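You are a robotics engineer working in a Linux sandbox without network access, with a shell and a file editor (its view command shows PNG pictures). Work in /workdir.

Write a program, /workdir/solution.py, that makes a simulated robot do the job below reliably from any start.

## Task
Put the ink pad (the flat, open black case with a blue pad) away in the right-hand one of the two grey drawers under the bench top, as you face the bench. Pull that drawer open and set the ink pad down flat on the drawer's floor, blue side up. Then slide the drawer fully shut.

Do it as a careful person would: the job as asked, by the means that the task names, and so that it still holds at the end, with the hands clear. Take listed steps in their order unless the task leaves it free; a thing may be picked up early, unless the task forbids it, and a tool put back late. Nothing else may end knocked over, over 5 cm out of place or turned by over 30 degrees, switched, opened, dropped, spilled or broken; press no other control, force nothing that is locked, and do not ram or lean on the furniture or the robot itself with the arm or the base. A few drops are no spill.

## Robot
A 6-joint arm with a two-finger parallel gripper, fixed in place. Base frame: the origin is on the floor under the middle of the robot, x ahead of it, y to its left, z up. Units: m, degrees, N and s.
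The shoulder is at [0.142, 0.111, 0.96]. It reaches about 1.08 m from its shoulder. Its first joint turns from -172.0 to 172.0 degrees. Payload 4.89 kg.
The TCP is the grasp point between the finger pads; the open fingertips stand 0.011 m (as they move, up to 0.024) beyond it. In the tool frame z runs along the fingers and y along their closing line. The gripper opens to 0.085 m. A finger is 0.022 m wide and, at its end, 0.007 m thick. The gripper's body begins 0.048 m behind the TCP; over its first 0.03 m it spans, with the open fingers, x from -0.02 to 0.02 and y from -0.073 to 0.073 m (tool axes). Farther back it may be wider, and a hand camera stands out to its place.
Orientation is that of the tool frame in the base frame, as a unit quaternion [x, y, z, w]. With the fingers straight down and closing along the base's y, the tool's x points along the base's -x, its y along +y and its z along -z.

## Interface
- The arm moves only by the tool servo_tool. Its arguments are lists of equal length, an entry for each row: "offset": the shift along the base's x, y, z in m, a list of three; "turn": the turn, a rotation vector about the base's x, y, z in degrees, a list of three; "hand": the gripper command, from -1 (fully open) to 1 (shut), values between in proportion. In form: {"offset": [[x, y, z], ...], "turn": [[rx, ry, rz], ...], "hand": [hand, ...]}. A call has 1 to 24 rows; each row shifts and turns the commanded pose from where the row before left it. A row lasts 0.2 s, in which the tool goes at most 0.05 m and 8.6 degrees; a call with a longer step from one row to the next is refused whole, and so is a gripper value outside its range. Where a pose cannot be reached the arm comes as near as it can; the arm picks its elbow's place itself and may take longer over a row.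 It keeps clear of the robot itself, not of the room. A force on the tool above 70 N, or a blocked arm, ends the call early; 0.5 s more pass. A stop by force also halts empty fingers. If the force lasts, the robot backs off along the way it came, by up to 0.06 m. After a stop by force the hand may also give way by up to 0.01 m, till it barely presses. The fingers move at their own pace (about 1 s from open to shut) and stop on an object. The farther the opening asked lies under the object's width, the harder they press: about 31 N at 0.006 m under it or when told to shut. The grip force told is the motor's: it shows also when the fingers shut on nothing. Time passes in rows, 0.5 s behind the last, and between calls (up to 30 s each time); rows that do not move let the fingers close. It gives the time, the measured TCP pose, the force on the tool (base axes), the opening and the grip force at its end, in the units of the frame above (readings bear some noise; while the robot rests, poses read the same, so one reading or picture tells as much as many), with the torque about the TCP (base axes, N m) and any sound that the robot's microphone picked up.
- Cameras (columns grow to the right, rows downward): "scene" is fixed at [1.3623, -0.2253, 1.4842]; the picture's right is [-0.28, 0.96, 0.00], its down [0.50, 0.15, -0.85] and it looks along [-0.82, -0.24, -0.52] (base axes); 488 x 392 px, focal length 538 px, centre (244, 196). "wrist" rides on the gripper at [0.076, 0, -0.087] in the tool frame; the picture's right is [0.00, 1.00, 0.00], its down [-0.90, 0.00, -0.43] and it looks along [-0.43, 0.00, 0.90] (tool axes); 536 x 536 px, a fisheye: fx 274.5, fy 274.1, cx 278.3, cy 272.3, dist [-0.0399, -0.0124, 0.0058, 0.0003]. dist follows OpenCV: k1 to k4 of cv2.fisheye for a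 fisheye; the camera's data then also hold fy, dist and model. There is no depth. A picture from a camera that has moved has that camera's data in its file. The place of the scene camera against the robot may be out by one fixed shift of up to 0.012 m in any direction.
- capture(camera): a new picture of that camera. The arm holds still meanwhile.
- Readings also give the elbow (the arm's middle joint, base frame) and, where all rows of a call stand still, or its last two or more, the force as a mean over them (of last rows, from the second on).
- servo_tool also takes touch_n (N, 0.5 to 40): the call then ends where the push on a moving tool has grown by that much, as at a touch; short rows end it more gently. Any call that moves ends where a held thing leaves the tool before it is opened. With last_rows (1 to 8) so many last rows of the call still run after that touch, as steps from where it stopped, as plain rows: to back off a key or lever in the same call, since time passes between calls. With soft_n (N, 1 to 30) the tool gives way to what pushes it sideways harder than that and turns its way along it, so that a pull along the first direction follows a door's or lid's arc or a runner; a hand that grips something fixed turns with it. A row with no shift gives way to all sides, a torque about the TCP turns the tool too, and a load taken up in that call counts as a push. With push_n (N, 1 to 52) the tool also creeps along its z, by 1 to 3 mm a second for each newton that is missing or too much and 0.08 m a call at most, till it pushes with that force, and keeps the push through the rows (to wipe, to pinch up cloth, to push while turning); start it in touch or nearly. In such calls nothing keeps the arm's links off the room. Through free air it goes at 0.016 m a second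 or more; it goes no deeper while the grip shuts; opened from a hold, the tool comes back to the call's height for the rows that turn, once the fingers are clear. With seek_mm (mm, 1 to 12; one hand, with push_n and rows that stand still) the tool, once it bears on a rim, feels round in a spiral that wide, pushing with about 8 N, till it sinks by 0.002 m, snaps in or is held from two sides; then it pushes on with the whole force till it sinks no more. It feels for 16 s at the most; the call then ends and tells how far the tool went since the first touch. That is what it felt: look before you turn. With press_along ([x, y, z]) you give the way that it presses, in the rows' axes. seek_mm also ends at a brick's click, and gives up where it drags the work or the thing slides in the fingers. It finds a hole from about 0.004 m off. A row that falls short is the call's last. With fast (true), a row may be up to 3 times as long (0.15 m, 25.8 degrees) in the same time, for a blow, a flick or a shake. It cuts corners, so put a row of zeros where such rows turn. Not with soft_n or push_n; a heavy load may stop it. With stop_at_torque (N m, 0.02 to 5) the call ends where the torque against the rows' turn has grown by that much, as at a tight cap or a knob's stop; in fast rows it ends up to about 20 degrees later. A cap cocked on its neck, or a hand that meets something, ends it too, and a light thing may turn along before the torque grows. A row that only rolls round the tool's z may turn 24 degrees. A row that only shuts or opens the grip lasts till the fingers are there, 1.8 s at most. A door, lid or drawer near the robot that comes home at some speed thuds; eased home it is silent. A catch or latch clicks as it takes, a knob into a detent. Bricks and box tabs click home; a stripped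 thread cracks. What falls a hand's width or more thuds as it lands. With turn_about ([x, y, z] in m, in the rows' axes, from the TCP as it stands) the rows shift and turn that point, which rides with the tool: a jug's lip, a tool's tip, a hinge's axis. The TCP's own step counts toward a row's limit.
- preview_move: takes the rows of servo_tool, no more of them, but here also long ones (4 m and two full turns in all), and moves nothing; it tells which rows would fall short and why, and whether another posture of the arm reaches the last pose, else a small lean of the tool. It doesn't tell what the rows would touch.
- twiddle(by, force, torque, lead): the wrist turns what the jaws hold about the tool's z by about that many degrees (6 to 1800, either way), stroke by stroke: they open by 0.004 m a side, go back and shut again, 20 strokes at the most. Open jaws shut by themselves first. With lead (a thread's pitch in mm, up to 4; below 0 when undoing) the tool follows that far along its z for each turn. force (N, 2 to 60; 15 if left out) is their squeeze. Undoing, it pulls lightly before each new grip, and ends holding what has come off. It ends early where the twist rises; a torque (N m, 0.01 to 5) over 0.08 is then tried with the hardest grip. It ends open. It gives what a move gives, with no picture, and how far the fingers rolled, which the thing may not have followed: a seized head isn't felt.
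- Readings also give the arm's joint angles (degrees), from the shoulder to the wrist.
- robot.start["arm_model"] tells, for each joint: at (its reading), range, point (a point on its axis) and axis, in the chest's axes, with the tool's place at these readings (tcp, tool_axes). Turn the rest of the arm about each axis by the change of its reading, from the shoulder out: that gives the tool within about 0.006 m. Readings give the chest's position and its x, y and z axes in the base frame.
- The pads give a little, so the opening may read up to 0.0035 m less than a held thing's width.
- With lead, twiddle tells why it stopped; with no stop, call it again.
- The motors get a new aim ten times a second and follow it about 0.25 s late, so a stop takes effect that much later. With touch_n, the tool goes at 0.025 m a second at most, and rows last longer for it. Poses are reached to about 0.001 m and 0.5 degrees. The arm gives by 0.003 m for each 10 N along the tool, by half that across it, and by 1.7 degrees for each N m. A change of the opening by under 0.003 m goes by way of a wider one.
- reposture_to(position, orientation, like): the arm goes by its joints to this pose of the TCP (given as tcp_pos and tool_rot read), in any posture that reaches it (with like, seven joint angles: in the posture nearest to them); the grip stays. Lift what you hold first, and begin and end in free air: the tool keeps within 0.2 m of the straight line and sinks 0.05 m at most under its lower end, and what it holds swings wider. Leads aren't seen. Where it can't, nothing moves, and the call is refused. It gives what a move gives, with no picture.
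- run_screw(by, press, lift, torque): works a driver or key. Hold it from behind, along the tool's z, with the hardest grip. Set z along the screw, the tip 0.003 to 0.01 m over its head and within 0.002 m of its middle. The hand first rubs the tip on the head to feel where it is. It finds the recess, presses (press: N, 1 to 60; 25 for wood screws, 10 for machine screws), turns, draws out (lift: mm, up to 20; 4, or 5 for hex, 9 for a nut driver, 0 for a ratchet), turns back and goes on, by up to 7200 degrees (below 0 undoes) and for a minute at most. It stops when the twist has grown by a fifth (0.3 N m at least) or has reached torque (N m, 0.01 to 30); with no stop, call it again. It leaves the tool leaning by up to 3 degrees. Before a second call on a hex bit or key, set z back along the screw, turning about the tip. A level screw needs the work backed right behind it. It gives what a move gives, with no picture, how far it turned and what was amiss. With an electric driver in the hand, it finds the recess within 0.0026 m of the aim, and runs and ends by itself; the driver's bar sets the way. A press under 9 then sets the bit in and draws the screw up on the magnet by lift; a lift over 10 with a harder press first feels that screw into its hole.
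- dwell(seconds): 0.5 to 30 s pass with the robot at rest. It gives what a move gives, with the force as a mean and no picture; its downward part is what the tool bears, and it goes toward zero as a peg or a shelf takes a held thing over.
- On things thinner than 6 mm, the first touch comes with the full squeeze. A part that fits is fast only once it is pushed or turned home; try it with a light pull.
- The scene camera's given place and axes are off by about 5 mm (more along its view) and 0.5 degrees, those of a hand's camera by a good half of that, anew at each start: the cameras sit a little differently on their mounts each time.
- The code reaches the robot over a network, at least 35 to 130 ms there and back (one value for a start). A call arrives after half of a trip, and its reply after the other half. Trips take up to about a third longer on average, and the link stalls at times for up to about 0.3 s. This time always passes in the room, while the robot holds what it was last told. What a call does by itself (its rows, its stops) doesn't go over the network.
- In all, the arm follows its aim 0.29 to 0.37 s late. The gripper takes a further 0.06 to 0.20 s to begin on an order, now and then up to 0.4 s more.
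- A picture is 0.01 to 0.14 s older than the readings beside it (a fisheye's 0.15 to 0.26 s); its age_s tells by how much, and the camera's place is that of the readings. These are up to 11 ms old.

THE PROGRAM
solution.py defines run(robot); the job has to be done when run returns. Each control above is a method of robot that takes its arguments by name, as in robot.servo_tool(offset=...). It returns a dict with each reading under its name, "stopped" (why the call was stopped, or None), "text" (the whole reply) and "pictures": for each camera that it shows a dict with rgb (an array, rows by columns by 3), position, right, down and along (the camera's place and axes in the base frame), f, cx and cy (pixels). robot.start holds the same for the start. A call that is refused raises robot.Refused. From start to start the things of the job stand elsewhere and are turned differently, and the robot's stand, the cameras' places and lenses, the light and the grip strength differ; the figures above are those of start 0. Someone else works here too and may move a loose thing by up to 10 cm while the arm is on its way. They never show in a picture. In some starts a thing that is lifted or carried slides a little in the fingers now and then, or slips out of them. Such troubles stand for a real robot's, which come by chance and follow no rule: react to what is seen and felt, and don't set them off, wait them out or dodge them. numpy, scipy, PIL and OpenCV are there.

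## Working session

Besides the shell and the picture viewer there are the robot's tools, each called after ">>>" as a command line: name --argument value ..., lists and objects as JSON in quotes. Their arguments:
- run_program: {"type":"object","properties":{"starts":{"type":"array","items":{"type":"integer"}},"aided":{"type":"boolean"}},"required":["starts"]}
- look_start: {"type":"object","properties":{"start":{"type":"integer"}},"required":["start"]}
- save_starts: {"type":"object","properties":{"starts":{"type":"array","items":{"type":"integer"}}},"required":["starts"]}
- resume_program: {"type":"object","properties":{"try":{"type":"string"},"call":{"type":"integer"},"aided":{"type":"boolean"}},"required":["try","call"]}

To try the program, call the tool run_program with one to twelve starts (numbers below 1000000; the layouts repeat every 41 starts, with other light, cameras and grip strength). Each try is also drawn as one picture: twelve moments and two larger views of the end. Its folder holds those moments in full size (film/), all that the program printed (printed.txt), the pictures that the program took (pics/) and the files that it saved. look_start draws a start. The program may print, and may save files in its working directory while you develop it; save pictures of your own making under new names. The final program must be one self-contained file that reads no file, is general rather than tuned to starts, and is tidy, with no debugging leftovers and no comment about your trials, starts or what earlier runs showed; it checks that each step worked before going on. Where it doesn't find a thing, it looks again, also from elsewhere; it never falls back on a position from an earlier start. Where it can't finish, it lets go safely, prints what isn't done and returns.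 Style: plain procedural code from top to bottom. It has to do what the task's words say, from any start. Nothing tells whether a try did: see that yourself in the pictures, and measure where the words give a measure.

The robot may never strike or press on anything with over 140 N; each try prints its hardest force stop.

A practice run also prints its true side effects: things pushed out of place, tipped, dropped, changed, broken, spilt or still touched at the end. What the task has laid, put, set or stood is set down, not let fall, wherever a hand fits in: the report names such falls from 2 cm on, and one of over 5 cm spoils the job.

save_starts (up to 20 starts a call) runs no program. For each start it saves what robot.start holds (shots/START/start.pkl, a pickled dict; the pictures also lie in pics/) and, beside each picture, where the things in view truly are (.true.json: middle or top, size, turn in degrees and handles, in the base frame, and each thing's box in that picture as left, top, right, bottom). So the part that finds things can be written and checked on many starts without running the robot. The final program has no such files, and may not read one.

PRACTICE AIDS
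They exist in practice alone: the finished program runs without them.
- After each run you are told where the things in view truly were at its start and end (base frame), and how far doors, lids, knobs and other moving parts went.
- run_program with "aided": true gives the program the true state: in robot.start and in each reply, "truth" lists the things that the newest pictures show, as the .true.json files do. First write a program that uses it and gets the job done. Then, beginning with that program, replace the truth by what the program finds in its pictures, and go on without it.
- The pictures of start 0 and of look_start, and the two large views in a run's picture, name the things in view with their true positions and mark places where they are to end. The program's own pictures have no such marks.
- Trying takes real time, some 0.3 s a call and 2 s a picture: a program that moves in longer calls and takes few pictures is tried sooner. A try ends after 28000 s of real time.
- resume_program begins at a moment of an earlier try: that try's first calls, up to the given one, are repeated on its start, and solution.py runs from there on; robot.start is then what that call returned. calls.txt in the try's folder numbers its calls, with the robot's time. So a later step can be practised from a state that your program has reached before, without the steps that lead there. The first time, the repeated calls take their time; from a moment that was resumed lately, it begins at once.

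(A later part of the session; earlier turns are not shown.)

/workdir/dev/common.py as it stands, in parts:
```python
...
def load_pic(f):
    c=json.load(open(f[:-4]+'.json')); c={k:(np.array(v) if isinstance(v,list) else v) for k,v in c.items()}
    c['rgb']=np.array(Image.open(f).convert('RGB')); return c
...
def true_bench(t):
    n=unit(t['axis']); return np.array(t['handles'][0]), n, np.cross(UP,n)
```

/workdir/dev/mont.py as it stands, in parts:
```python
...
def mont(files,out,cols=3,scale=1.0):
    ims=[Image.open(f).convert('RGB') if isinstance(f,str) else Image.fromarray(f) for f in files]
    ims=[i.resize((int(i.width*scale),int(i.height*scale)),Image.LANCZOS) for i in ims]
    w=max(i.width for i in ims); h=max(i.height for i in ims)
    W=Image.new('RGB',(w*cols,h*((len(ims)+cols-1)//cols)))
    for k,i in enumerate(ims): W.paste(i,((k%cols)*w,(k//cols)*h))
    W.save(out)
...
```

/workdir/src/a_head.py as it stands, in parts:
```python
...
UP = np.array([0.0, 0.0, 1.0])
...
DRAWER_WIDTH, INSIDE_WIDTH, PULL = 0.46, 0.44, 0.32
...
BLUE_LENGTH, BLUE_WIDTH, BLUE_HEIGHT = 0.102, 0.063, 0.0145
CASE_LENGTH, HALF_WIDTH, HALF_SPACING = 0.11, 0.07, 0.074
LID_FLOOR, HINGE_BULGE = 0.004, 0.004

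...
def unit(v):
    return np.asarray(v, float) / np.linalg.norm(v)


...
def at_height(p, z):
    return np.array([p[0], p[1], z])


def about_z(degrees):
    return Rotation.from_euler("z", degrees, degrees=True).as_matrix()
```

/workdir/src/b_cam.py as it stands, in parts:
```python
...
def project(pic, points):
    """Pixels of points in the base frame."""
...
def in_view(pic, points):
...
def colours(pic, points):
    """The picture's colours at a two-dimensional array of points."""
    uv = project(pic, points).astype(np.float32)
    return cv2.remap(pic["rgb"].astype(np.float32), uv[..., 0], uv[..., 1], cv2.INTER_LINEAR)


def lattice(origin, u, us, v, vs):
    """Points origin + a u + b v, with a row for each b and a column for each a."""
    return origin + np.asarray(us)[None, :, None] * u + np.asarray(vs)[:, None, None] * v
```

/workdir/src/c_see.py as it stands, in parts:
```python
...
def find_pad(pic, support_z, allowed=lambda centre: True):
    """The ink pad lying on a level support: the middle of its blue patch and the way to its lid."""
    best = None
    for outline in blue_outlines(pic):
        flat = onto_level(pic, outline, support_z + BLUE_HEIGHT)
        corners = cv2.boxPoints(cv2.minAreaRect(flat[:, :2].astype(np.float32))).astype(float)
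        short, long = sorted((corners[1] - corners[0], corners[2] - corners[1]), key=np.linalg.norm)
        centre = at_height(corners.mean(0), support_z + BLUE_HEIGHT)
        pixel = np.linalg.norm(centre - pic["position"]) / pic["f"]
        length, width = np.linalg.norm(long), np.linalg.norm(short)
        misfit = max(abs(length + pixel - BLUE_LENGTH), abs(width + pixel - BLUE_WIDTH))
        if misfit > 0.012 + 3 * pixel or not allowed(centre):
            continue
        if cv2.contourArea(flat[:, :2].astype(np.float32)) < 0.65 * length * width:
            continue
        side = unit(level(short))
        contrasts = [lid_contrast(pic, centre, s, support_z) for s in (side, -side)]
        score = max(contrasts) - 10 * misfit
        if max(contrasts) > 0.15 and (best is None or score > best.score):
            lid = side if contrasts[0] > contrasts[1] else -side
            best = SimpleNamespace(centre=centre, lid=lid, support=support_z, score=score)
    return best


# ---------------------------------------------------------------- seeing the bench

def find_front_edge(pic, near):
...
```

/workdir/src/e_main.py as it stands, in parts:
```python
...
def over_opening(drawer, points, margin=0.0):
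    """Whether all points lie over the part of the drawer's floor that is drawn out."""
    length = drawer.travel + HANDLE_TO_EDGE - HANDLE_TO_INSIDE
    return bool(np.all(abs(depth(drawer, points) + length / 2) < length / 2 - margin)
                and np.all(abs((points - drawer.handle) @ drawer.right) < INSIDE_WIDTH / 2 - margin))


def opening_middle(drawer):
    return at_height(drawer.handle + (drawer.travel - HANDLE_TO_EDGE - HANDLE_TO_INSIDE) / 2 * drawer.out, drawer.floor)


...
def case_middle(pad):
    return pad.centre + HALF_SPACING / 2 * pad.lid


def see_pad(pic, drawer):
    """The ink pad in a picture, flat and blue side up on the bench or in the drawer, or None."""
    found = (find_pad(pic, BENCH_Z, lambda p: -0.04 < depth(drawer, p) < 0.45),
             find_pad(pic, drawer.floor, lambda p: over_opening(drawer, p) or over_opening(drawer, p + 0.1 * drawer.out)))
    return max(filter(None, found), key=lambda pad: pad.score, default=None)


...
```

```bash
cd /workdir && for f in runs/*/trace.txt; do if grep -q "left the tool" $f; then echo "== $f"; grep -m1 -B3 -A12 "left the tool" $f | grep -E "left the tool|TRUE" | cut -c1-200 | sed 's/J \[.*\] stopped/stopped/; s/the held thing left the tool; the comman[a-z]*/LEFT/' ; fi; done
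```

```text
== runs/012_start27/trace.txt
36 carry_pad<stow_pad PIC wrist TRUE blue [ 0.9137 -0.1614  0.858 ] lid [-0.69 -0.72] tilt 0
37 carry_pad<stow_pad t 74.7 [0.9109, -0.1614, 0.8897] F [-0.5, 0.9, 3.8] w 0.0 stopped in row 3: LEFT 
41 see_pad<look_at PIC wrist TRUE blue [ 0.9188 -0.1545  0.858 ] lid [-0.67 -0.74] tilt 0
44 see_pad<hover PIC wrist TRUE blue [ 0.9678 -0.1745  0.858 ] lid [-0.67 -0.74] tilt 0
== runs/012_start8/trace.txt
24 carry_pad<stow_pad t 52.5 [0.812, -0.2679, 0.8872] F [0.3, -0.3, 2.9] w 0.0316 stopped in row 3: LEFT 
28 see_pad<look_at PIC wrist TRUE blue [ 0.8134 -0.2709  0.858 ] lid [0.07 1.  ] tilt 0
31 see_pad<hover PIC wrist TRUE blue [ 0.8664 -0.2459  0.858 ] lid [0.07 1.  ] tilt 0
== runs/013_start9/trace.txt
43 has_slid<carry_pad PIC wrist TRUE blue [ 0.4604 -0.709   0.874 ] lid [ 0.02 -1.  ] tilt 0
44 carry_to<carry_pad t 83.7 [0.5404, -0.674, 0.8898] F [0.8, 1.8, 4.6] w 0.0001 stopped in row 5: LEFT 
45 go<leave_pad t 84.9 [0.5401, -0.6737, 0.8954] F [-0.7, -0.5, -0.3] w 0.0001 stopped in row 4: LEFT 
== runs/016_start36/trace.txt
30 has_slid<carry_pad PIC wrist TRUE blue [ 0.8533 -0.0904  0.877 ] lid [ 0.69 -0.72] tilt 0
31 carry_to<<genexpr> t 55.6 [0.7531, 0.0126, 0.8855] F [0.7, 0.5, -1.5] w 0.0001 stopped in row 7: LEFT 
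35 look_at<search_pad PIC wrist TRUE blue [ 0.8413 -0.0774  0.858 ] lid [ 0.69 -0.72] tilt 0
38 hover<grip_pad PIC wrist TRUE blue [ 0.8413 -0.0774  0.858 ] lid [ 0.69 -0.72] tilt 0
== runs/018_start36/trace.txt
28 has_slid<carry_pad PIC wrist TRUE blue [ 0.9136 -0.1693  0.875 ] lid [ 0.47 -0.88] tilt 0
29 carry_to<carry_pad t 54.4 [0.9011, -0.1407, 0.8878] F [0.1, -0.3, 0.9] w 0.0001 stopped in row 7: LEFT 
30 go<leave_pad t 55.5 [0.901, -0.1412, 0.8909] F [0.4, 0.5, 0.2] w 0.0001 stopped in row 3: LEFT 
34 look_at<search_pad PIC wrist TRUE blue [ 0.9029 -0.1402  0.858 ] lid [-0.1  -0.99] tilt 0
37 hover<grip_pad PIC wrist TRUE blue [ 0.9029 -0.1402  0.858 ] lid [-0.1  -0.99] tilt 0
== runs/018_start42/trace.txt
43 has_slid<carry_pad PIC wrist TRUE blue [ 0.513 -0.703  0.876] lid [1. 0.] tilt 0
44 carry_to<<genexpr> t 80.7 [0.5532, -0.5298, 0.8887] F [0.1, -0.1, 0.1] w 0.0 stopped in row 7: LEFT 
48 look_at<search_pad PIC wrist TRUE blue [ 0.527 -0.639  0.858] lid [1. 0.] tilt 0
51 hover<grip_pad PIC wrist TRUE blue [ 0.527 -0.639  0.858] lid [1. 0.] tilt 0
== runs/018_start8/trace.txt
30 has_slid<carry_pad PIC wrist TRUE blue [ 0.7948 -0.2072  0.876 ] lid [0.71 0.71] tilt 0
31 carry_to<<genexpr> t 58.1 [0.6886, -0.0466, 0.8844] F [0.6, 1.1, -0.6] w 0.0265 stopped in row 7: LEFT {'heard': 'thud'}
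36 look_at<search_pad PIC wrist TRUE blue [ 0.7865 -0.0664  0.661 ] lid [-0.91 -0.42] tilt 180
37 search_pad<stow_pad PIC scene TRUE blue [ 0.7865 -0.0664  0.661 ] lid [-0.91 -0.42] tilt 180
39 look_at<search_pad PIC wrist TRUE blue [ 0.7865 -0.0664  0.661 ] lid [-0.91 -0.42] tilt 180
== runs/020_start124/trace.txt
40 carry_to<carry_pad t 78.1 [0.5012, -0.7332, 0.8891] F [-0.8, -1.1, 3.0] w 0.0281 stopped in row 8: LEFT 
== runs/021_start0/trace.txt
73 has_slid<carry_pad PIC wrist TRUE blue [ 0.4699 -0.7823  0.874 ] lid [-0.75  0.66] tilt 0
74 carry_to<carry_pad t 131.7 [0.5273, -0.7554, 0.8897] F [-1.0, -0.7, 6.8] w 0.0 stopped in row 8: LEFT 
75 go<leave_pad t 132.9 [0.5259, -0.7561, 0.8961] F [0.6, -1.3, 0.7] w 0.0 stopped in row 4: LEFT 
79 look_at<search_pad PIC wrist TRUE blue [ 0.4835 -0.7723  0.858 ] lid [-0.93  0.36] tilt 0
82 hover<grip_pad PIC wrist TRUE blue [ 0.4835 -0.7723  0.858 ] lid [-0.93  0.36] tilt 0
== runs/021_start27/trace.txt
59 has_slid<carry_pad PIC wrist TRUE blue [ 0.9512 -0.1178  0.875 ] lid [-0.71 -0.71] tilt 0
60 carry_to<<genexpr> t 111.4 [0.846, 0.0376, 0.8871] F [-0.4, 0.3, 0.9] w 0.0 stopped in row 7: LEFT {'heard': 'thud'}
64 look_at<search_pad PIC wrist TRUE blue [ 0.7413 -0.0561  0.661 ] lid [0.86 0.52] tilt 180
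65 search_pad<stow_pad PIC scene TRUE blue [ 0.7413 -0.0561  0.661 ] lid [0.86 0.52] tilt 180
67 look_at<search_pad PIC wrist TRUE blue [ 0.7413 -0.0561  0.661 ] lid [0.86 0.52] tilt 180
68 search_pad<stow_pad PIC scene TRUE blue [ 0.7413 -0.0561  0.661 ] lid [0.86 0.52] tilt 180
== runs/021_start8/trace.txt
62 carry_to<carry_pad t 112.8 [0.7906, -0.206, 0.8895] F [-1.3, -0.1, 3.3] w 0.0 stopped in row 3: LEFT 
66 look_at<search_pad PIC wrist TRUE blue [ 0.8128 -0.1852  0.858 ] lid [0.71 0.71] tilt 0
69 hover<grip_pad PIC wrist TRUE blue [ 0.8128 -0.1852  0.858 ] lid [0.71 0.71] tilt 0
```

```bash
cd /workdir && python3 - <<'EOF'
import json,glob
f=sorted(glob.glob('runs/021_start27/pics/*scene*'))
print(f[-4:])
t=json.load(open(glob.glob('shots/27/pics/*scene.true.json')[0]))
print(json.dumps(t)[:2500])
EOF
ls runs/021_start27/pics | tr '\n' ' '; cat runs/021_start27/calls.txt | sed -n 58,68p | cut -c1-150; cat dev/mont.py; cat dev/common.py
```

```text
['runs/021_start27/pics/091_scene.json', 'runs/021_start27/pics/091_scene.png', 'runs/021_start27/pics/094_scene.json', 'runs/021_start27/pics/094_scene.png']
{"time_s": 0.0, "things": [{"name": "right bench drawer", "centre": [1.085, -0.149, 0.691], "handles": [[0.944, -0.008, 0.73]], "moves": "slides", "axis": [-0.71, 0.71, 0.0], "now": 0.0, "shut_open": [0.0, 0.38], "box": [26, 189, 195, 366]}, {"name": "ink pad", "centre": [1.025, -0.182, 0.858], "size": [0.11, 0.144, 0.016], "yaw": 136.0, "tilt": 0, "foot_top_z": [0.85, 0.866], "box": [48, 158, 131, 206]}]}
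000_scene.json 000_scene.png 000_wrist.json 000_wrist.png 001_scene.json 001_scene.png 003_scene.json 003_scene.png 004_wrist.json 004_wrist.png 006_wrist.json 006_wrist.png 009_wrist.json 009_wrist.png 021_wrist.json 021_wrist.png 023_wrist.json 023_wrist.png 041_wrist.json 041_wrist.png 043_wrist.json 043_wrist.png 046_wrist.json 046_wrist.png 048_wrist.json 048_wrist.png 060_wrist.json 060_wrist.png 064_wrist.json 064_wrist.png 070_wrist.json 070_wrist.png 072_wrist.json 072_wrist.png 074_wrist.json 074_wrist.png 081_wrist.json 081_wrist.png 082_scene.json 082_scene.png 084_wrist.json 084_wrist.png 085_scene.json 085_scene.png 087_wrist.json 087_wrist.png 088_scene.json 088_scene.png 090_wrist.json 090_wrist.png 091_scene.json 091_scene.png 093_wrist.json 093_wrist.png 094_scene.json 094_scene.png 58 109.0 s servo_tool
59 109.0 s capture
60 111.4 s servo_tool
61 113.5 s servo_tool
62 116.2 s servo_tool
63 119.2 s servo_tool
64 119.2 s capture
65 119.3 s capture
66 121.1 s servo_tool
67 121.1 s capture
68 121.2 s capture
import sys
from PIL import Image
def mont(files,out,cols=3,scale=1.0):
    ims=[Image.open(f).convert('RGB') if isinstance(f,str) else Image.fromarray(f) for f in files]
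    ims=[i.resize((int(i.width*scale),int(i.height*scale)),Image.LANCZOS) for i in ims]
    w=max(i.width for i in ims); h=max(i.height for i in ims)
    W=Image.new('RGB',(w*cols,h*((len(ims)+cols-1)//cols)))
    for k,i in enumerate(ims): W.paste(i,((k%cols)*w,(k//cols)*h))
    W.save(out)
if __name__=='__main__': mont(sys.argv[4:],sys.argv[1],int(sys.argv[2]),float(sys.argv[3]))
import pickle, json, glob, os, sys, numpy as np, cv2
from PIL import Image
sys.path.insert(0,'/workdir/dev')
from mont import mont
SRC=''.join(open(f).read() for f in sorted(glob.glob('/workdir/src/*.py')))
exec(compile(SRC,'SRC','exec'),globals())
def load_start(i):
    s=pickle.load(open(f'/workdir/shots/{i}/start.pkl','rb')); th={}
    for c in ('scene','wrist'):
        for t in json.load(open(f'/workdir/shots/{i}/pics/000_{c}.true.json'))['things']: th[t['name']]=t
    return s,th
def load_pic(f):
    c=json.load(open(f[:-4]+'.json')); c={k:(np.array(v) if isinstance(v,list) else v) for k,v in c.items()}
    c['rgb']=np.array(Image.open(f).convert('RGB')); return c
def true_pad(t):
    y=np.radians(t['yaw']); b=np.array([np.sin(y),-np.cos(y),0])
    return np.array(t['centre'])+0.037*b, -b
def true_bench(t):
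    n=unit(t['axis']); return np.array(t['handles'][0]), n, np.cross(UP,n)
```

```bash
cd /workdir && python3 dev/mont.py dev/v.png 3 0.8 runs/021_start27/pics/081_wrist.png runs/021_start27/pics/084_wrist.png runs/021_start27/pics/082_scene.png runs/018_start8/pics/045_wrist.png runs/018_start8/pics/048_wrist.png runs/018_start8/pics/049_scene.png; grep -h -o '"name": "right bench drawer inside"[^}]*' -r runs/*/pics shots 2>/dev/null | head -2
```

```text
(no output)
```

View /workdir/dev/v.png

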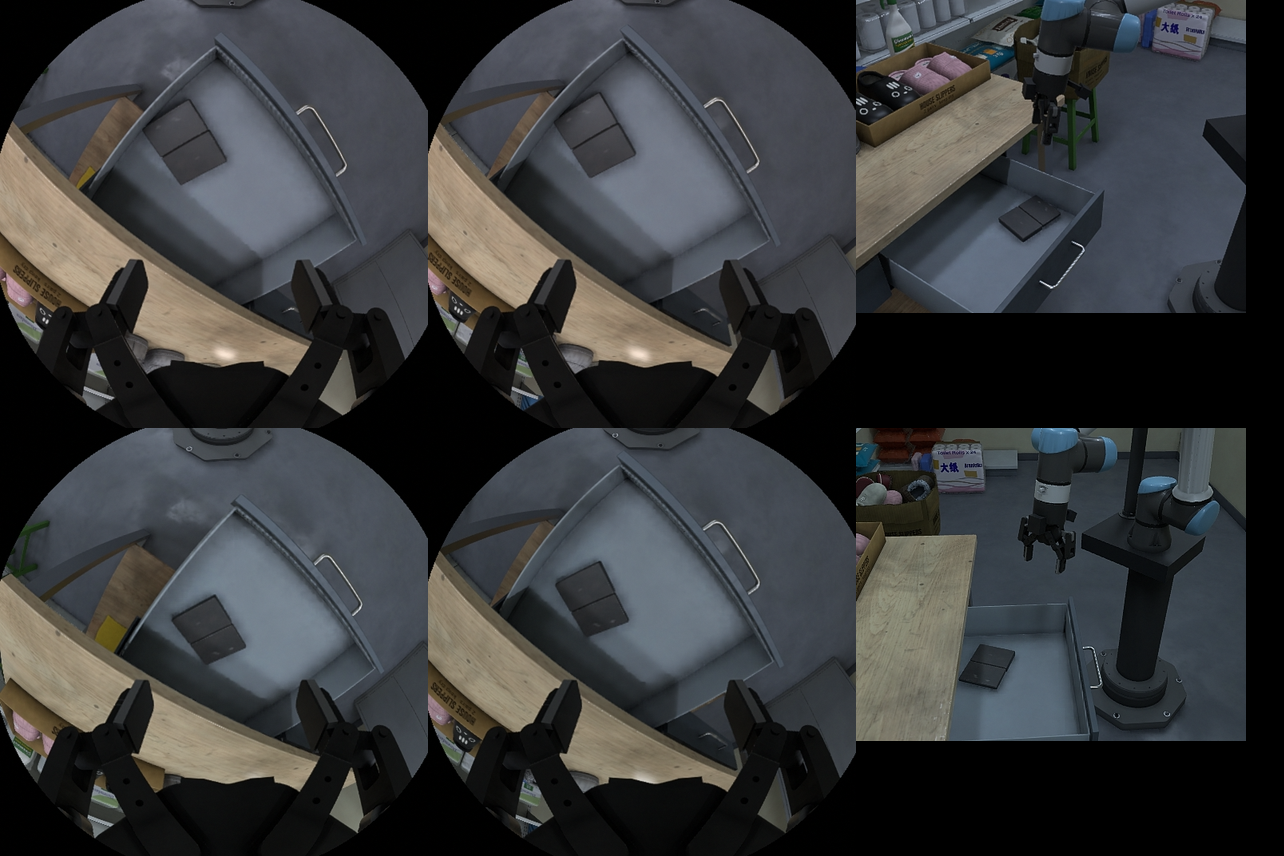

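```bash
cd /workdir && cat > dev/w1.py <<'EOF'
from common import *
ims=[]
for f in ('runs/021_start27/pics/084_wrist.png','runs/021_start27/pics/082_scene.png'):
    pic=load_pic(f); h=np.array([0.944,-0.008,0.73]); out=unit([-1,1,0]); right=np.cross(UP,out)
    H=h+0.3189*out
    im=cv2.resize(pic['rgb'],None,fx=2,fy=2,interpolation=cv2.INTER_CUBIC); im=np.clip(im*1.4,0,255).astype(np.uint8)
    for z,col in ((0.653,(255,0,0)),(0.74,(0,255,0)),(0.77,(255,255,0)),(0.80,(0,255,255))):
        for s in (1,-1):
            pts=np.array([at_height(H-(0.062+t)*out+s*0.22*right,z) for t in np.linspace(0,0.3,12)])
            for u in project(pic,pts)*2+0.5: cv2.circle(im,tuple(int(x) for x in u),1,col,-1)
        pts=np.array([at_height(H-0.05*out+t*right,z) for t in np.linspace(-0.22,0.22,14)])
        for u in project(pic,pts)*2+0.5: cv2.circle(im,tuple(int(x) for x in u),1,col,-1)
    ims.append(im[40:760,160:900] if 'wrist' in f else im[300:784,0:740])
mont(ims,'dev/v.png',2,1)
EOF
python3 dev/w1.py
```

```text
(no output)
```

View /workdir/dev/v.png

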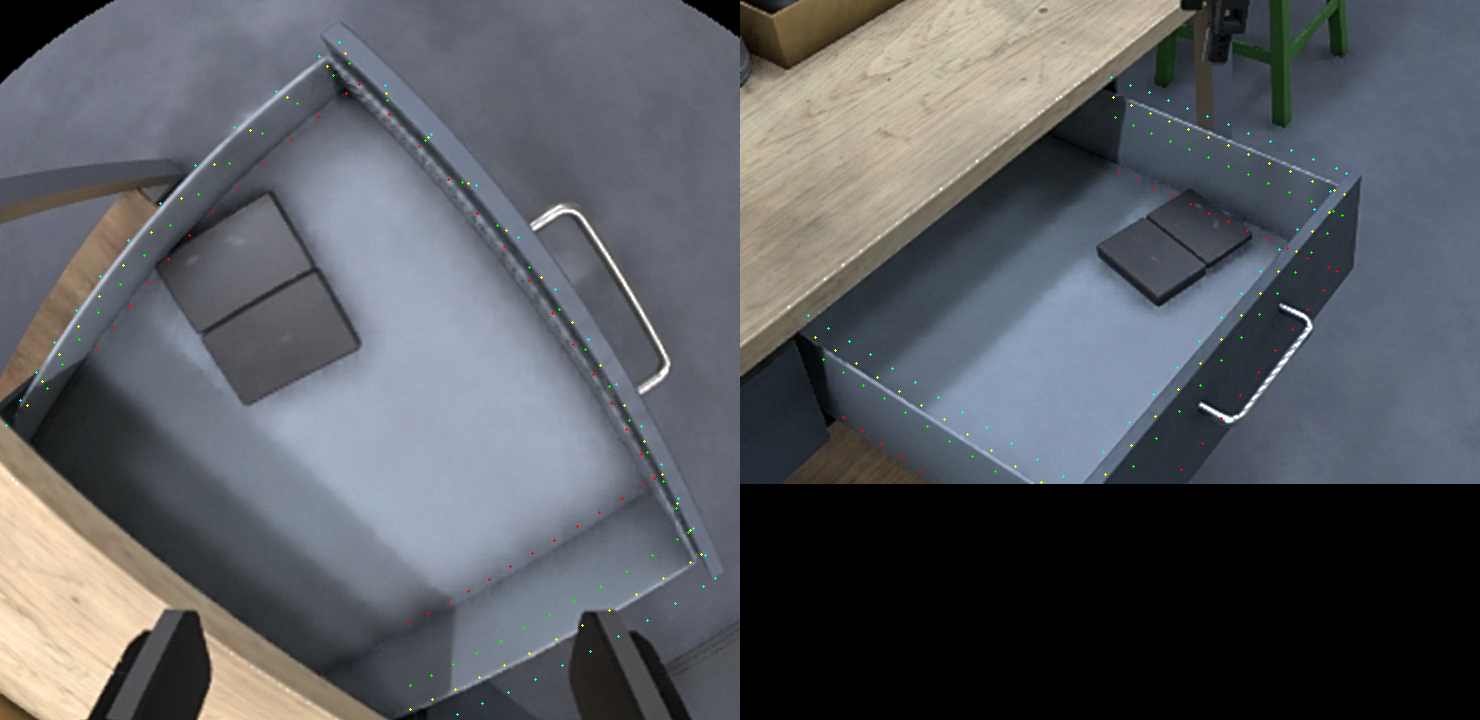

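```bash
cd /workdir && cp -r src dev/src_v1 && python3 - <<'EOF'
import re
s=open('src/a_head.py').read()
s=s.replace("LID_FLOOR, HINGE_BULGE = 0.004, 0.004","CASE_HEIGHT, LID_FLOOR, HINGE_BULGE = 0.016, 0.004, 0.004")
open('src/a_head.py','w').write(s)
s=open('src/c_see.py').read()
s=s.replace("best = SimpleNamespace(centre=centre, lid=lid, support=support_z, score=score)","best = SimpleNamespace(centre=centre, lid=lid, support=support_z, score=score, overturned=False)")
new='''def find_overturned(pic, middle, out):
    """The ink pad lying blue side down on the floor round a point; its half farther out stands for the lid."""
    cell = 0.002
    span = np.arange(-0.27, 0.27, cell)
    sizes = np.array([CASE_LENGTH, HALF_SPACING + HALF_WIDTH]) / cell
    best = None
    for angle in range(-90, 90, 2):
        lid = about_z(angle) @ out
        points = lattice(middle + CASE_HEIGHT * UP, lid, span, np.cross(UP, lid), span)
        grey = np.log(colours(pic, points).mean(-1) + 10)
        rims = []
        for axis, sign in ((0, 1), (0, -1), (1, 1), (1, -1)):
            step = np.clip(np.roll(grey, -3 * sign, axis) - np.roll(grey, 2 * sign, axis), -0.1, 0.4)
            rim = ndimage.uniform_filter1d(step, int(sizes[1 - axis]), 1 - axis)
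            rims.append(np.roll(rim, -sign * int(sizes[axis] / 2), axis))
        score = np.mean(rims, axis=0) * (abs((points - middle) @ out) < 0.16)
        score *= abs((points - middle) @ np.cross(UP, out)) < (INSIDE_WIDTH - CASE_LENGTH) / 2
        spot = np.unravel_index(score.argmax(), score.shape)
        if best is None or score[spot] > best.score:
            best = SimpleNamespace(centre=points[spot] - HALF_SPACING / 2 * lid, lid=lid, support=middle[2],
                                   score=score[spot], overturned=True, rims=np.round([r[spot] for r in rims],2))
    return best


# ---------------------------------------------------------------- seeing the bench
'''
s=s.replace("# ---------------------------------------------------------------- seeing the bench\n",new)
open('src/c_see.py','w').write(s)
EOF
cat > dev/o1.py <<'EOF'
from common import *
import re,time
def drawer_of(run):
    k=int(run.split('start')[1])%41
    t=[x for c in ('scene','wrist') for x in json.load(open(f'shots/{k}/pics/000_{c}.true.json'))['things'] if x['name']=='right bench drawer']
    if not t: return None
    h,n,r=true_bench(t[0])
    return SimpleNamespace(handle=h,out=n,right=r,travel=0.319,floor=0.653)
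if __name__=='__main__':
  for run in sys.argv[1:]:
    d=drawer_of(run)
    if d is None: continue
    res=[]
    for f in sorted(glob.glob(run+'/pics/*.png'))[5:]:
        pic=load_pic(f)
        if 'dist' in pic and (pic['position'][2]<1.0): continue
        if not in_view(pic,opening_middle(d)[None]).all(): continue
        t=time.time(); b=find_overturned(pic,opening_middle(d),d.out); dt=time.time()-t
        print(f[5:],'%.2f'%b.score,b.rims,np.round(case_middle(b),3),np.round(b.lid[:2],2),'blue' if see_pad(pic,d) else '','%.2fs'%dt)
EOF
python3 dev/o1.py runs/021_start27 runs/018_start8 | cut -c1-150
```

```text
021_start27/pics/006_wrist.png 0.15 [0.01 0.09 0.09 0.4 ] [1.063 0.094 0.669] [-0.99  0.12] blue 2.38s
021_start27/pics/021_wrist.png 0.15 [0.01 0.09 0.09 0.4 ] [1.063 0.092 0.669] [-0.99  0.12] blue 2.34s
021_start27/pics/041_wrist.png 0.17 [-0.02  0.39  0.    0.3 ] [ 0.812 -0.108  0.669] [0.68 0.73] blue 2.12s
021_start27/pics/043_wrist.png 0.16 [0.22 0.4  0.02 0.  ] [0.861 0.308 0.669] [-0.95 -0.33]  2.44s
021_start27/pics/046_wrist.png 0.14 [0.04 0.01 0.4  0.08] [0.669 0.115 0.669] [-0.99  0.16] blue 2.40s
021_start27/pics/048_wrist.png 0.19 [ 0.4   0.38 -0.    0.  ] [0.637 0.069 0.669] [0.26 0.97] blue 2.35s
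021_start27/pics/060_wrist.png 0.20 [0.1  0.4  0.01 0.31] [ 0.866 -0.134  0.669] [0.71 0.71] blue 2.43s
021_start27/pics/081_wrist.png 0.35 [0.33 0.39 0.36 0.31] [ 0.77  -0.039  0.669] [-0.86 -0.52]  2.39s
021_start27/pics/082_scene.png 0.24 [0.12 0.4  0.05 0.39] [ 0.773 -0.038  0.669] [-0.84 -0.54]  1.98s
021_start27/pics/084_wrist.png 0.34 [0.34 0.39 0.23 0.39] [ 0.771 -0.038  0.669] [-0.86 -0.52]  2.21s
021_start27/pics/085_scene.png 0.24 [0.13 0.4  0.04 0.39] [ 0.773 -0.038  0.669] [-0.84 -0.54]  1.87s
021_start27/pics/087_wrist.png 0.27 [0.34 0.31 0.39 0.03] [ 0.772 -0.043  0.669] [-0.86 -0.52]  2.31s
021_start27/pics/088_scene.png 0.28 [0.14 0.4  0.22 0.38] [ 0.773 -0.038  0.669] [-0.84 -0.54]  2.03s
021_start27/pics/090_wrist.png 0.20 [0.4  0.4  0.   0.01] [0.879 0.29  0.669] [-0.99  0.12]  2.39s
021_start27/pics/091_scene.png 0.27 [0.15 0.4  0.11 0.39] [ 0.773 -0.038  0.669] [-0.84 -0.54]  1.81s
021_start27/pics/093_wrist.png 0.26 [0.38 0.26 0.29 0.13] [ 0.774 -0.044  0.669] [-0.86 -0.52]  2.41s
021_start27/pics/094_scene.png 0.25 [0.13 0.4  0.09 0.39] [ 0.773 -0.038  0.669] [-0.84 -0.54]  1.83s
018_start8/pics/023_wrist.png 0.15 [0.13 0.   0.4  0.06] [0.538 0.056 0.669] [-0.96 -0.29] blue 2.41s
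018_start8/pics/045_wrist.png 0.39 [0.38 0.4  0.4  0.4 ] [ 0.745 -0.081  0.669] [-0.91 -0.42]  2.35s
018_start8/pics/046_scene.png 0.39 [0.4  0.38 0.39 0.39] [ 0.758 -0.088  0.669] [-0.91 -0.42]  2.15s
018_start8/pics/048_wrist.png 0.39 [0.38 0.4  0.4  0.4 ] [ 0.747 -0.08   0.669] [-0.91 -0.42]  2.55s
018_start8/pics/049_scene.png 0.39 [0.4  0.38 0.39 0.39] [ 0.758 -0.088  0.669] [-0.91 -0.42]  1.94s
018_start8/pics/051_wrist.png 0.30 [0.37 0.18 0.4  0.23] [ 0.749 -0.083  0.669] [-0.91 -0.42]  2.27s
018_start8/pics/052_scene.png 0.39 [0.4  0.39 0.39 0.39] [ 0.758 -0.088  0.669] [-0.91 -0.42]  2.09s
018_start8/pics/054_wrist.png 0.32 [0.38 0.2  0.32 0.39] [ 0.75  -0.085  0.669] [-0.91 -0.42]  2.37s
018_start8/pics/055_scene.png 0.39 [0.4  0.39 0.4  0.39] [ 0.758 -0.088  0.669] [-0.91 -0.42]  2.11s
018_start8/pics/057_wrist.png 0.37 [0.36 0.4  0.4  0.31] [ 0.75  -0.081  0.669] [-0.91 -0.42]  2.53s
018_start8/pics/058_scene.png 0.39 [0.4  0.38 0.39 0.39] [ 0.758 -0.088  0.669] [-0.91 -0.42]  2.00s
```

```bash
cd /workdir && python3 - <<'EOF'
s=open('src/c_see.py').read()
a=s.index('def find_overturned'); b=s.index('# ---------------------------------------------------------------- seeing the bench')
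s=s[:a]+'''def find_overturned(pic, middle, out):
    """The ink pad lying blue side down on the drawer's floor; its half farther out stands for the lid."""
    cell = 0.003
    span = np.arange(-0.27, 0.27, cell)
    sizes = np.array([CASE_LENGTH, CASE_SPAN]) / cell
    best = None
    for angle in range(-90, 90, 3):
        lid = about_z(angle) @ out
        points = lattice(middle + CASE_HEIGHT * UP, lid, span, np.cross(UP, lid), span)
        grey = np.log(colours(pic, points).mean(-1) + 10)
        rims = []
        for axis, sign in ((0, 1), (0, -1), (1, 1), (1, -1)):
            step = np.clip(np.roll(grey, -2 * sign, axis) - np.roll(grey, sign, axis), -0.1, 0.6)
            rim = ndimage.uniform_filter1d(step, round(sizes[1 - axis]), 1 - axis)
            rims.append(np.roll(rim, -sign * int(sizes[axis] / 2), axis))
        inside = (abs((points - middle) @ out) < 0.17) & (abs((points - middle) @ np.cross(UP, out)) < 0.17)
        score = inside * (np.mean(rims, axis=0) + np.min(rims, axis=0))
        spot = np.unravel_index(score.argmax(), score.shape)
        if score[spot] > (best.score if best else 0.0):
            centre = points[spot] - HALF_SPACING / 2 * lid
            best = SimpleNamespace(centre=centre, lid=lid, support=middle[2], score=score[spot], overturned=True)
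    return best


'''+s[b:]
open('src/c_see.py','w').write(s)
s=open('src/a_head.py').read()
s=s.replace("CASE_LENGTH, HALF_WIDTH, HALF_SPACING = 0.11, 0.07, 0.074","CASE_LENGTH, CASE_SPAN, HALF_WIDTH, HALF_SPACING = 0.11, 0.144, 0.07, 0.074")
open('src/a_head.py','w').write(s)
EOF
cat > dev/o2.py <<'EOF'
from o1 import *
from multiprocessing import Pool
def one(run):
    d=drawer_of(run); out=[]
    if d is None: return out
    for f in sorted(glob.glob(run+'/pics/*.png'))[5:]:
        pic=load_pic(f)
        if 'dist' in pic and (pic['position'][2]<0.95): continue
        if not in_view(pic,opening_middle(d)[None]).all(): continue
        b=find_overturned(pic,opening_middle(d),d.out)
        blue=find_pad(pic,d.floor,lambda p: over_opening(d,p)) is not None
        out.append((b.score if b else 0,f[5:],blue))
    return out
runs=glob.glob('runs/018*')+glob.glob('runs/019*')+glob.glob('runs/02[01]*')
with Pool(os.cpu_count()) as p: R=sum(p.map(one,runs),[])
pos=[r for r in R if ('018_start8/' in r[1] and int(r[1].split('/')[-1][:3])>=45) or ('021_start27/' in r[1] and int(r[1].split('/')[-1][:3])>=81)]
print('pos',[round(r[0],2) for r in pos])
neg=sorted([r for r in R if r not in pos and not r[2]],reverse=True)
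print(len(neg)); [print('%.2f'%r[0],r[1]) for r in neg[:8]]
print('blue',[round(r[0],2) for r in sorted([r for r in R if r[2]],reverse=True)][:30])
EOF
nproc; time python3 dev/o2.py
```

```text
2
pos [np.float32(0.66), np.float32(0.44), np.float32(0.8), np.float32(0.44), np.float32(0.37), np.float32(0.44), np.float32(0.46), np.float32(0.45), np.float32(0.77), np.float32(0.44), np.float32(0.32), np.float32(0.3), np.float32(0.31), np.float32(0.3), np.float32(0.36), np.float32(0.28), np.float32(0.3), np.float32(0.3), np.float32(0.29), np.float32(0.3)]
307
0.56 021_start19/pics/067_wrist.png
0.56 018_start41/pics/053_wrist.png
0.55 020_start123/pics/053_wrist.png
0.54 021_start19/pics/072_wrist.png
0.51 020_start122/pics/052_wrist.png
0.50 020_start118/pics/035_wrist.png
0.49 019_start101/pics/049_wrist.png
0.49 021_start0/pics/073_wrist.png
blue [np.float32(1.15), np.float32(1.15), np.float32(1.14), np.float32(1.14), np.float32(1.14), np.float32(1.13), np.float32(1.13), np.float32(1.12), np.float32(1.11), np.float32(1.11), np.float32(1.09), np.float32(1.09), np.float32(1.09), np.float32(1.09), np.float32(1.09), np.float32(1.09), np.float32(1.09), np.float32(1.08), np.float32(1.07), np.float32(1.06), np.float32(1.06), np.float32(1.05), np.float32(1.04), np.float32(1.03), np.float32(1.01), np.float32(1.0), np.float32(0.98), np.float32(0.97), np.float32(0.97), np.float32(0.97)]
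real	3m2.235s
user	4m49.629s
sys	0m1.485s
```

```bash
cd /workdir && cat > dev/o3.py <<'EOF'
from o1 import *
ims=[]
for f in sys.argv[1:]:
    f='runs/'+f; d=drawer_of(f.split('/pics')[0]); pic=load_pic(f)
    b=find_overturned(pic,opening_middle(d),d.out); im=pic['rgb'].copy()
    if b:
        c=case_middle(b); al=np.cross(UP,b.lid)
        q=np.array([c+s*0.072*b.lid+t*0.055*al for s,t in ((1,1),(1,-1),(-1,-1),(-1,1))])
        cv2.polylines(im,[project(pic,q).astype(np.int32)],True,(255,0,0),1)
        print(f,round(float(b.score),2),np.round(c,3),np.round(opening_middle(d),3))
    ims.append(im)
mont(ims,'dev/v.png',4,0.65)
EOF
python3 dev/o3.py 018_start8/pics/045_wrist.png 018_start8/pics/046_scene.png 021_start27/pics/081_wrist.png 021_start27/pics/082_scene.png 021_start19/pics/067_wrist.png 018_start41/pics/053_wrist.png 020_start122/pics/052_wrist.png 020_start118/pics/035_wrist.png
```

```text
runs/018_start8/pics/045_wrist.png 0.66 [ 0.747 -0.08   0.669] [0.751 0.044 0.653]
runs/018_start8/pics/046_scene.png 0.44 [ 0.756 -0.085  0.669] [0.751 0.044 0.653]
runs/021_start27/pics/081_wrist.png 0.32 [ 0.767 -0.041  0.669] [0.857 0.079 0.653]
runs/021_start27/pics/082_scene.png 0.3 [0.738 0.075 0.669] [0.857 0.079 0.653]
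runs/021_start19/pics/067_wrist.png 0.56 [ 0.755 -0.353  0.669] [ 0.611 -0.5    0.653]
runs/018_start41/pics/053_wrist.png 0.56 [ 0.458 -0.389  0.669] [ 0.611 -0.55   0.653]
runs/020_start122/pics/052_wrist.png 0.51 [ 0.814 -0.677  0.669] [ 0.662 -0.55   0.653]
runs/020_start118/pics/035_wrist.png 0.5 [1.023 0.077 0.669] [0.786 0.079 0.653]
```

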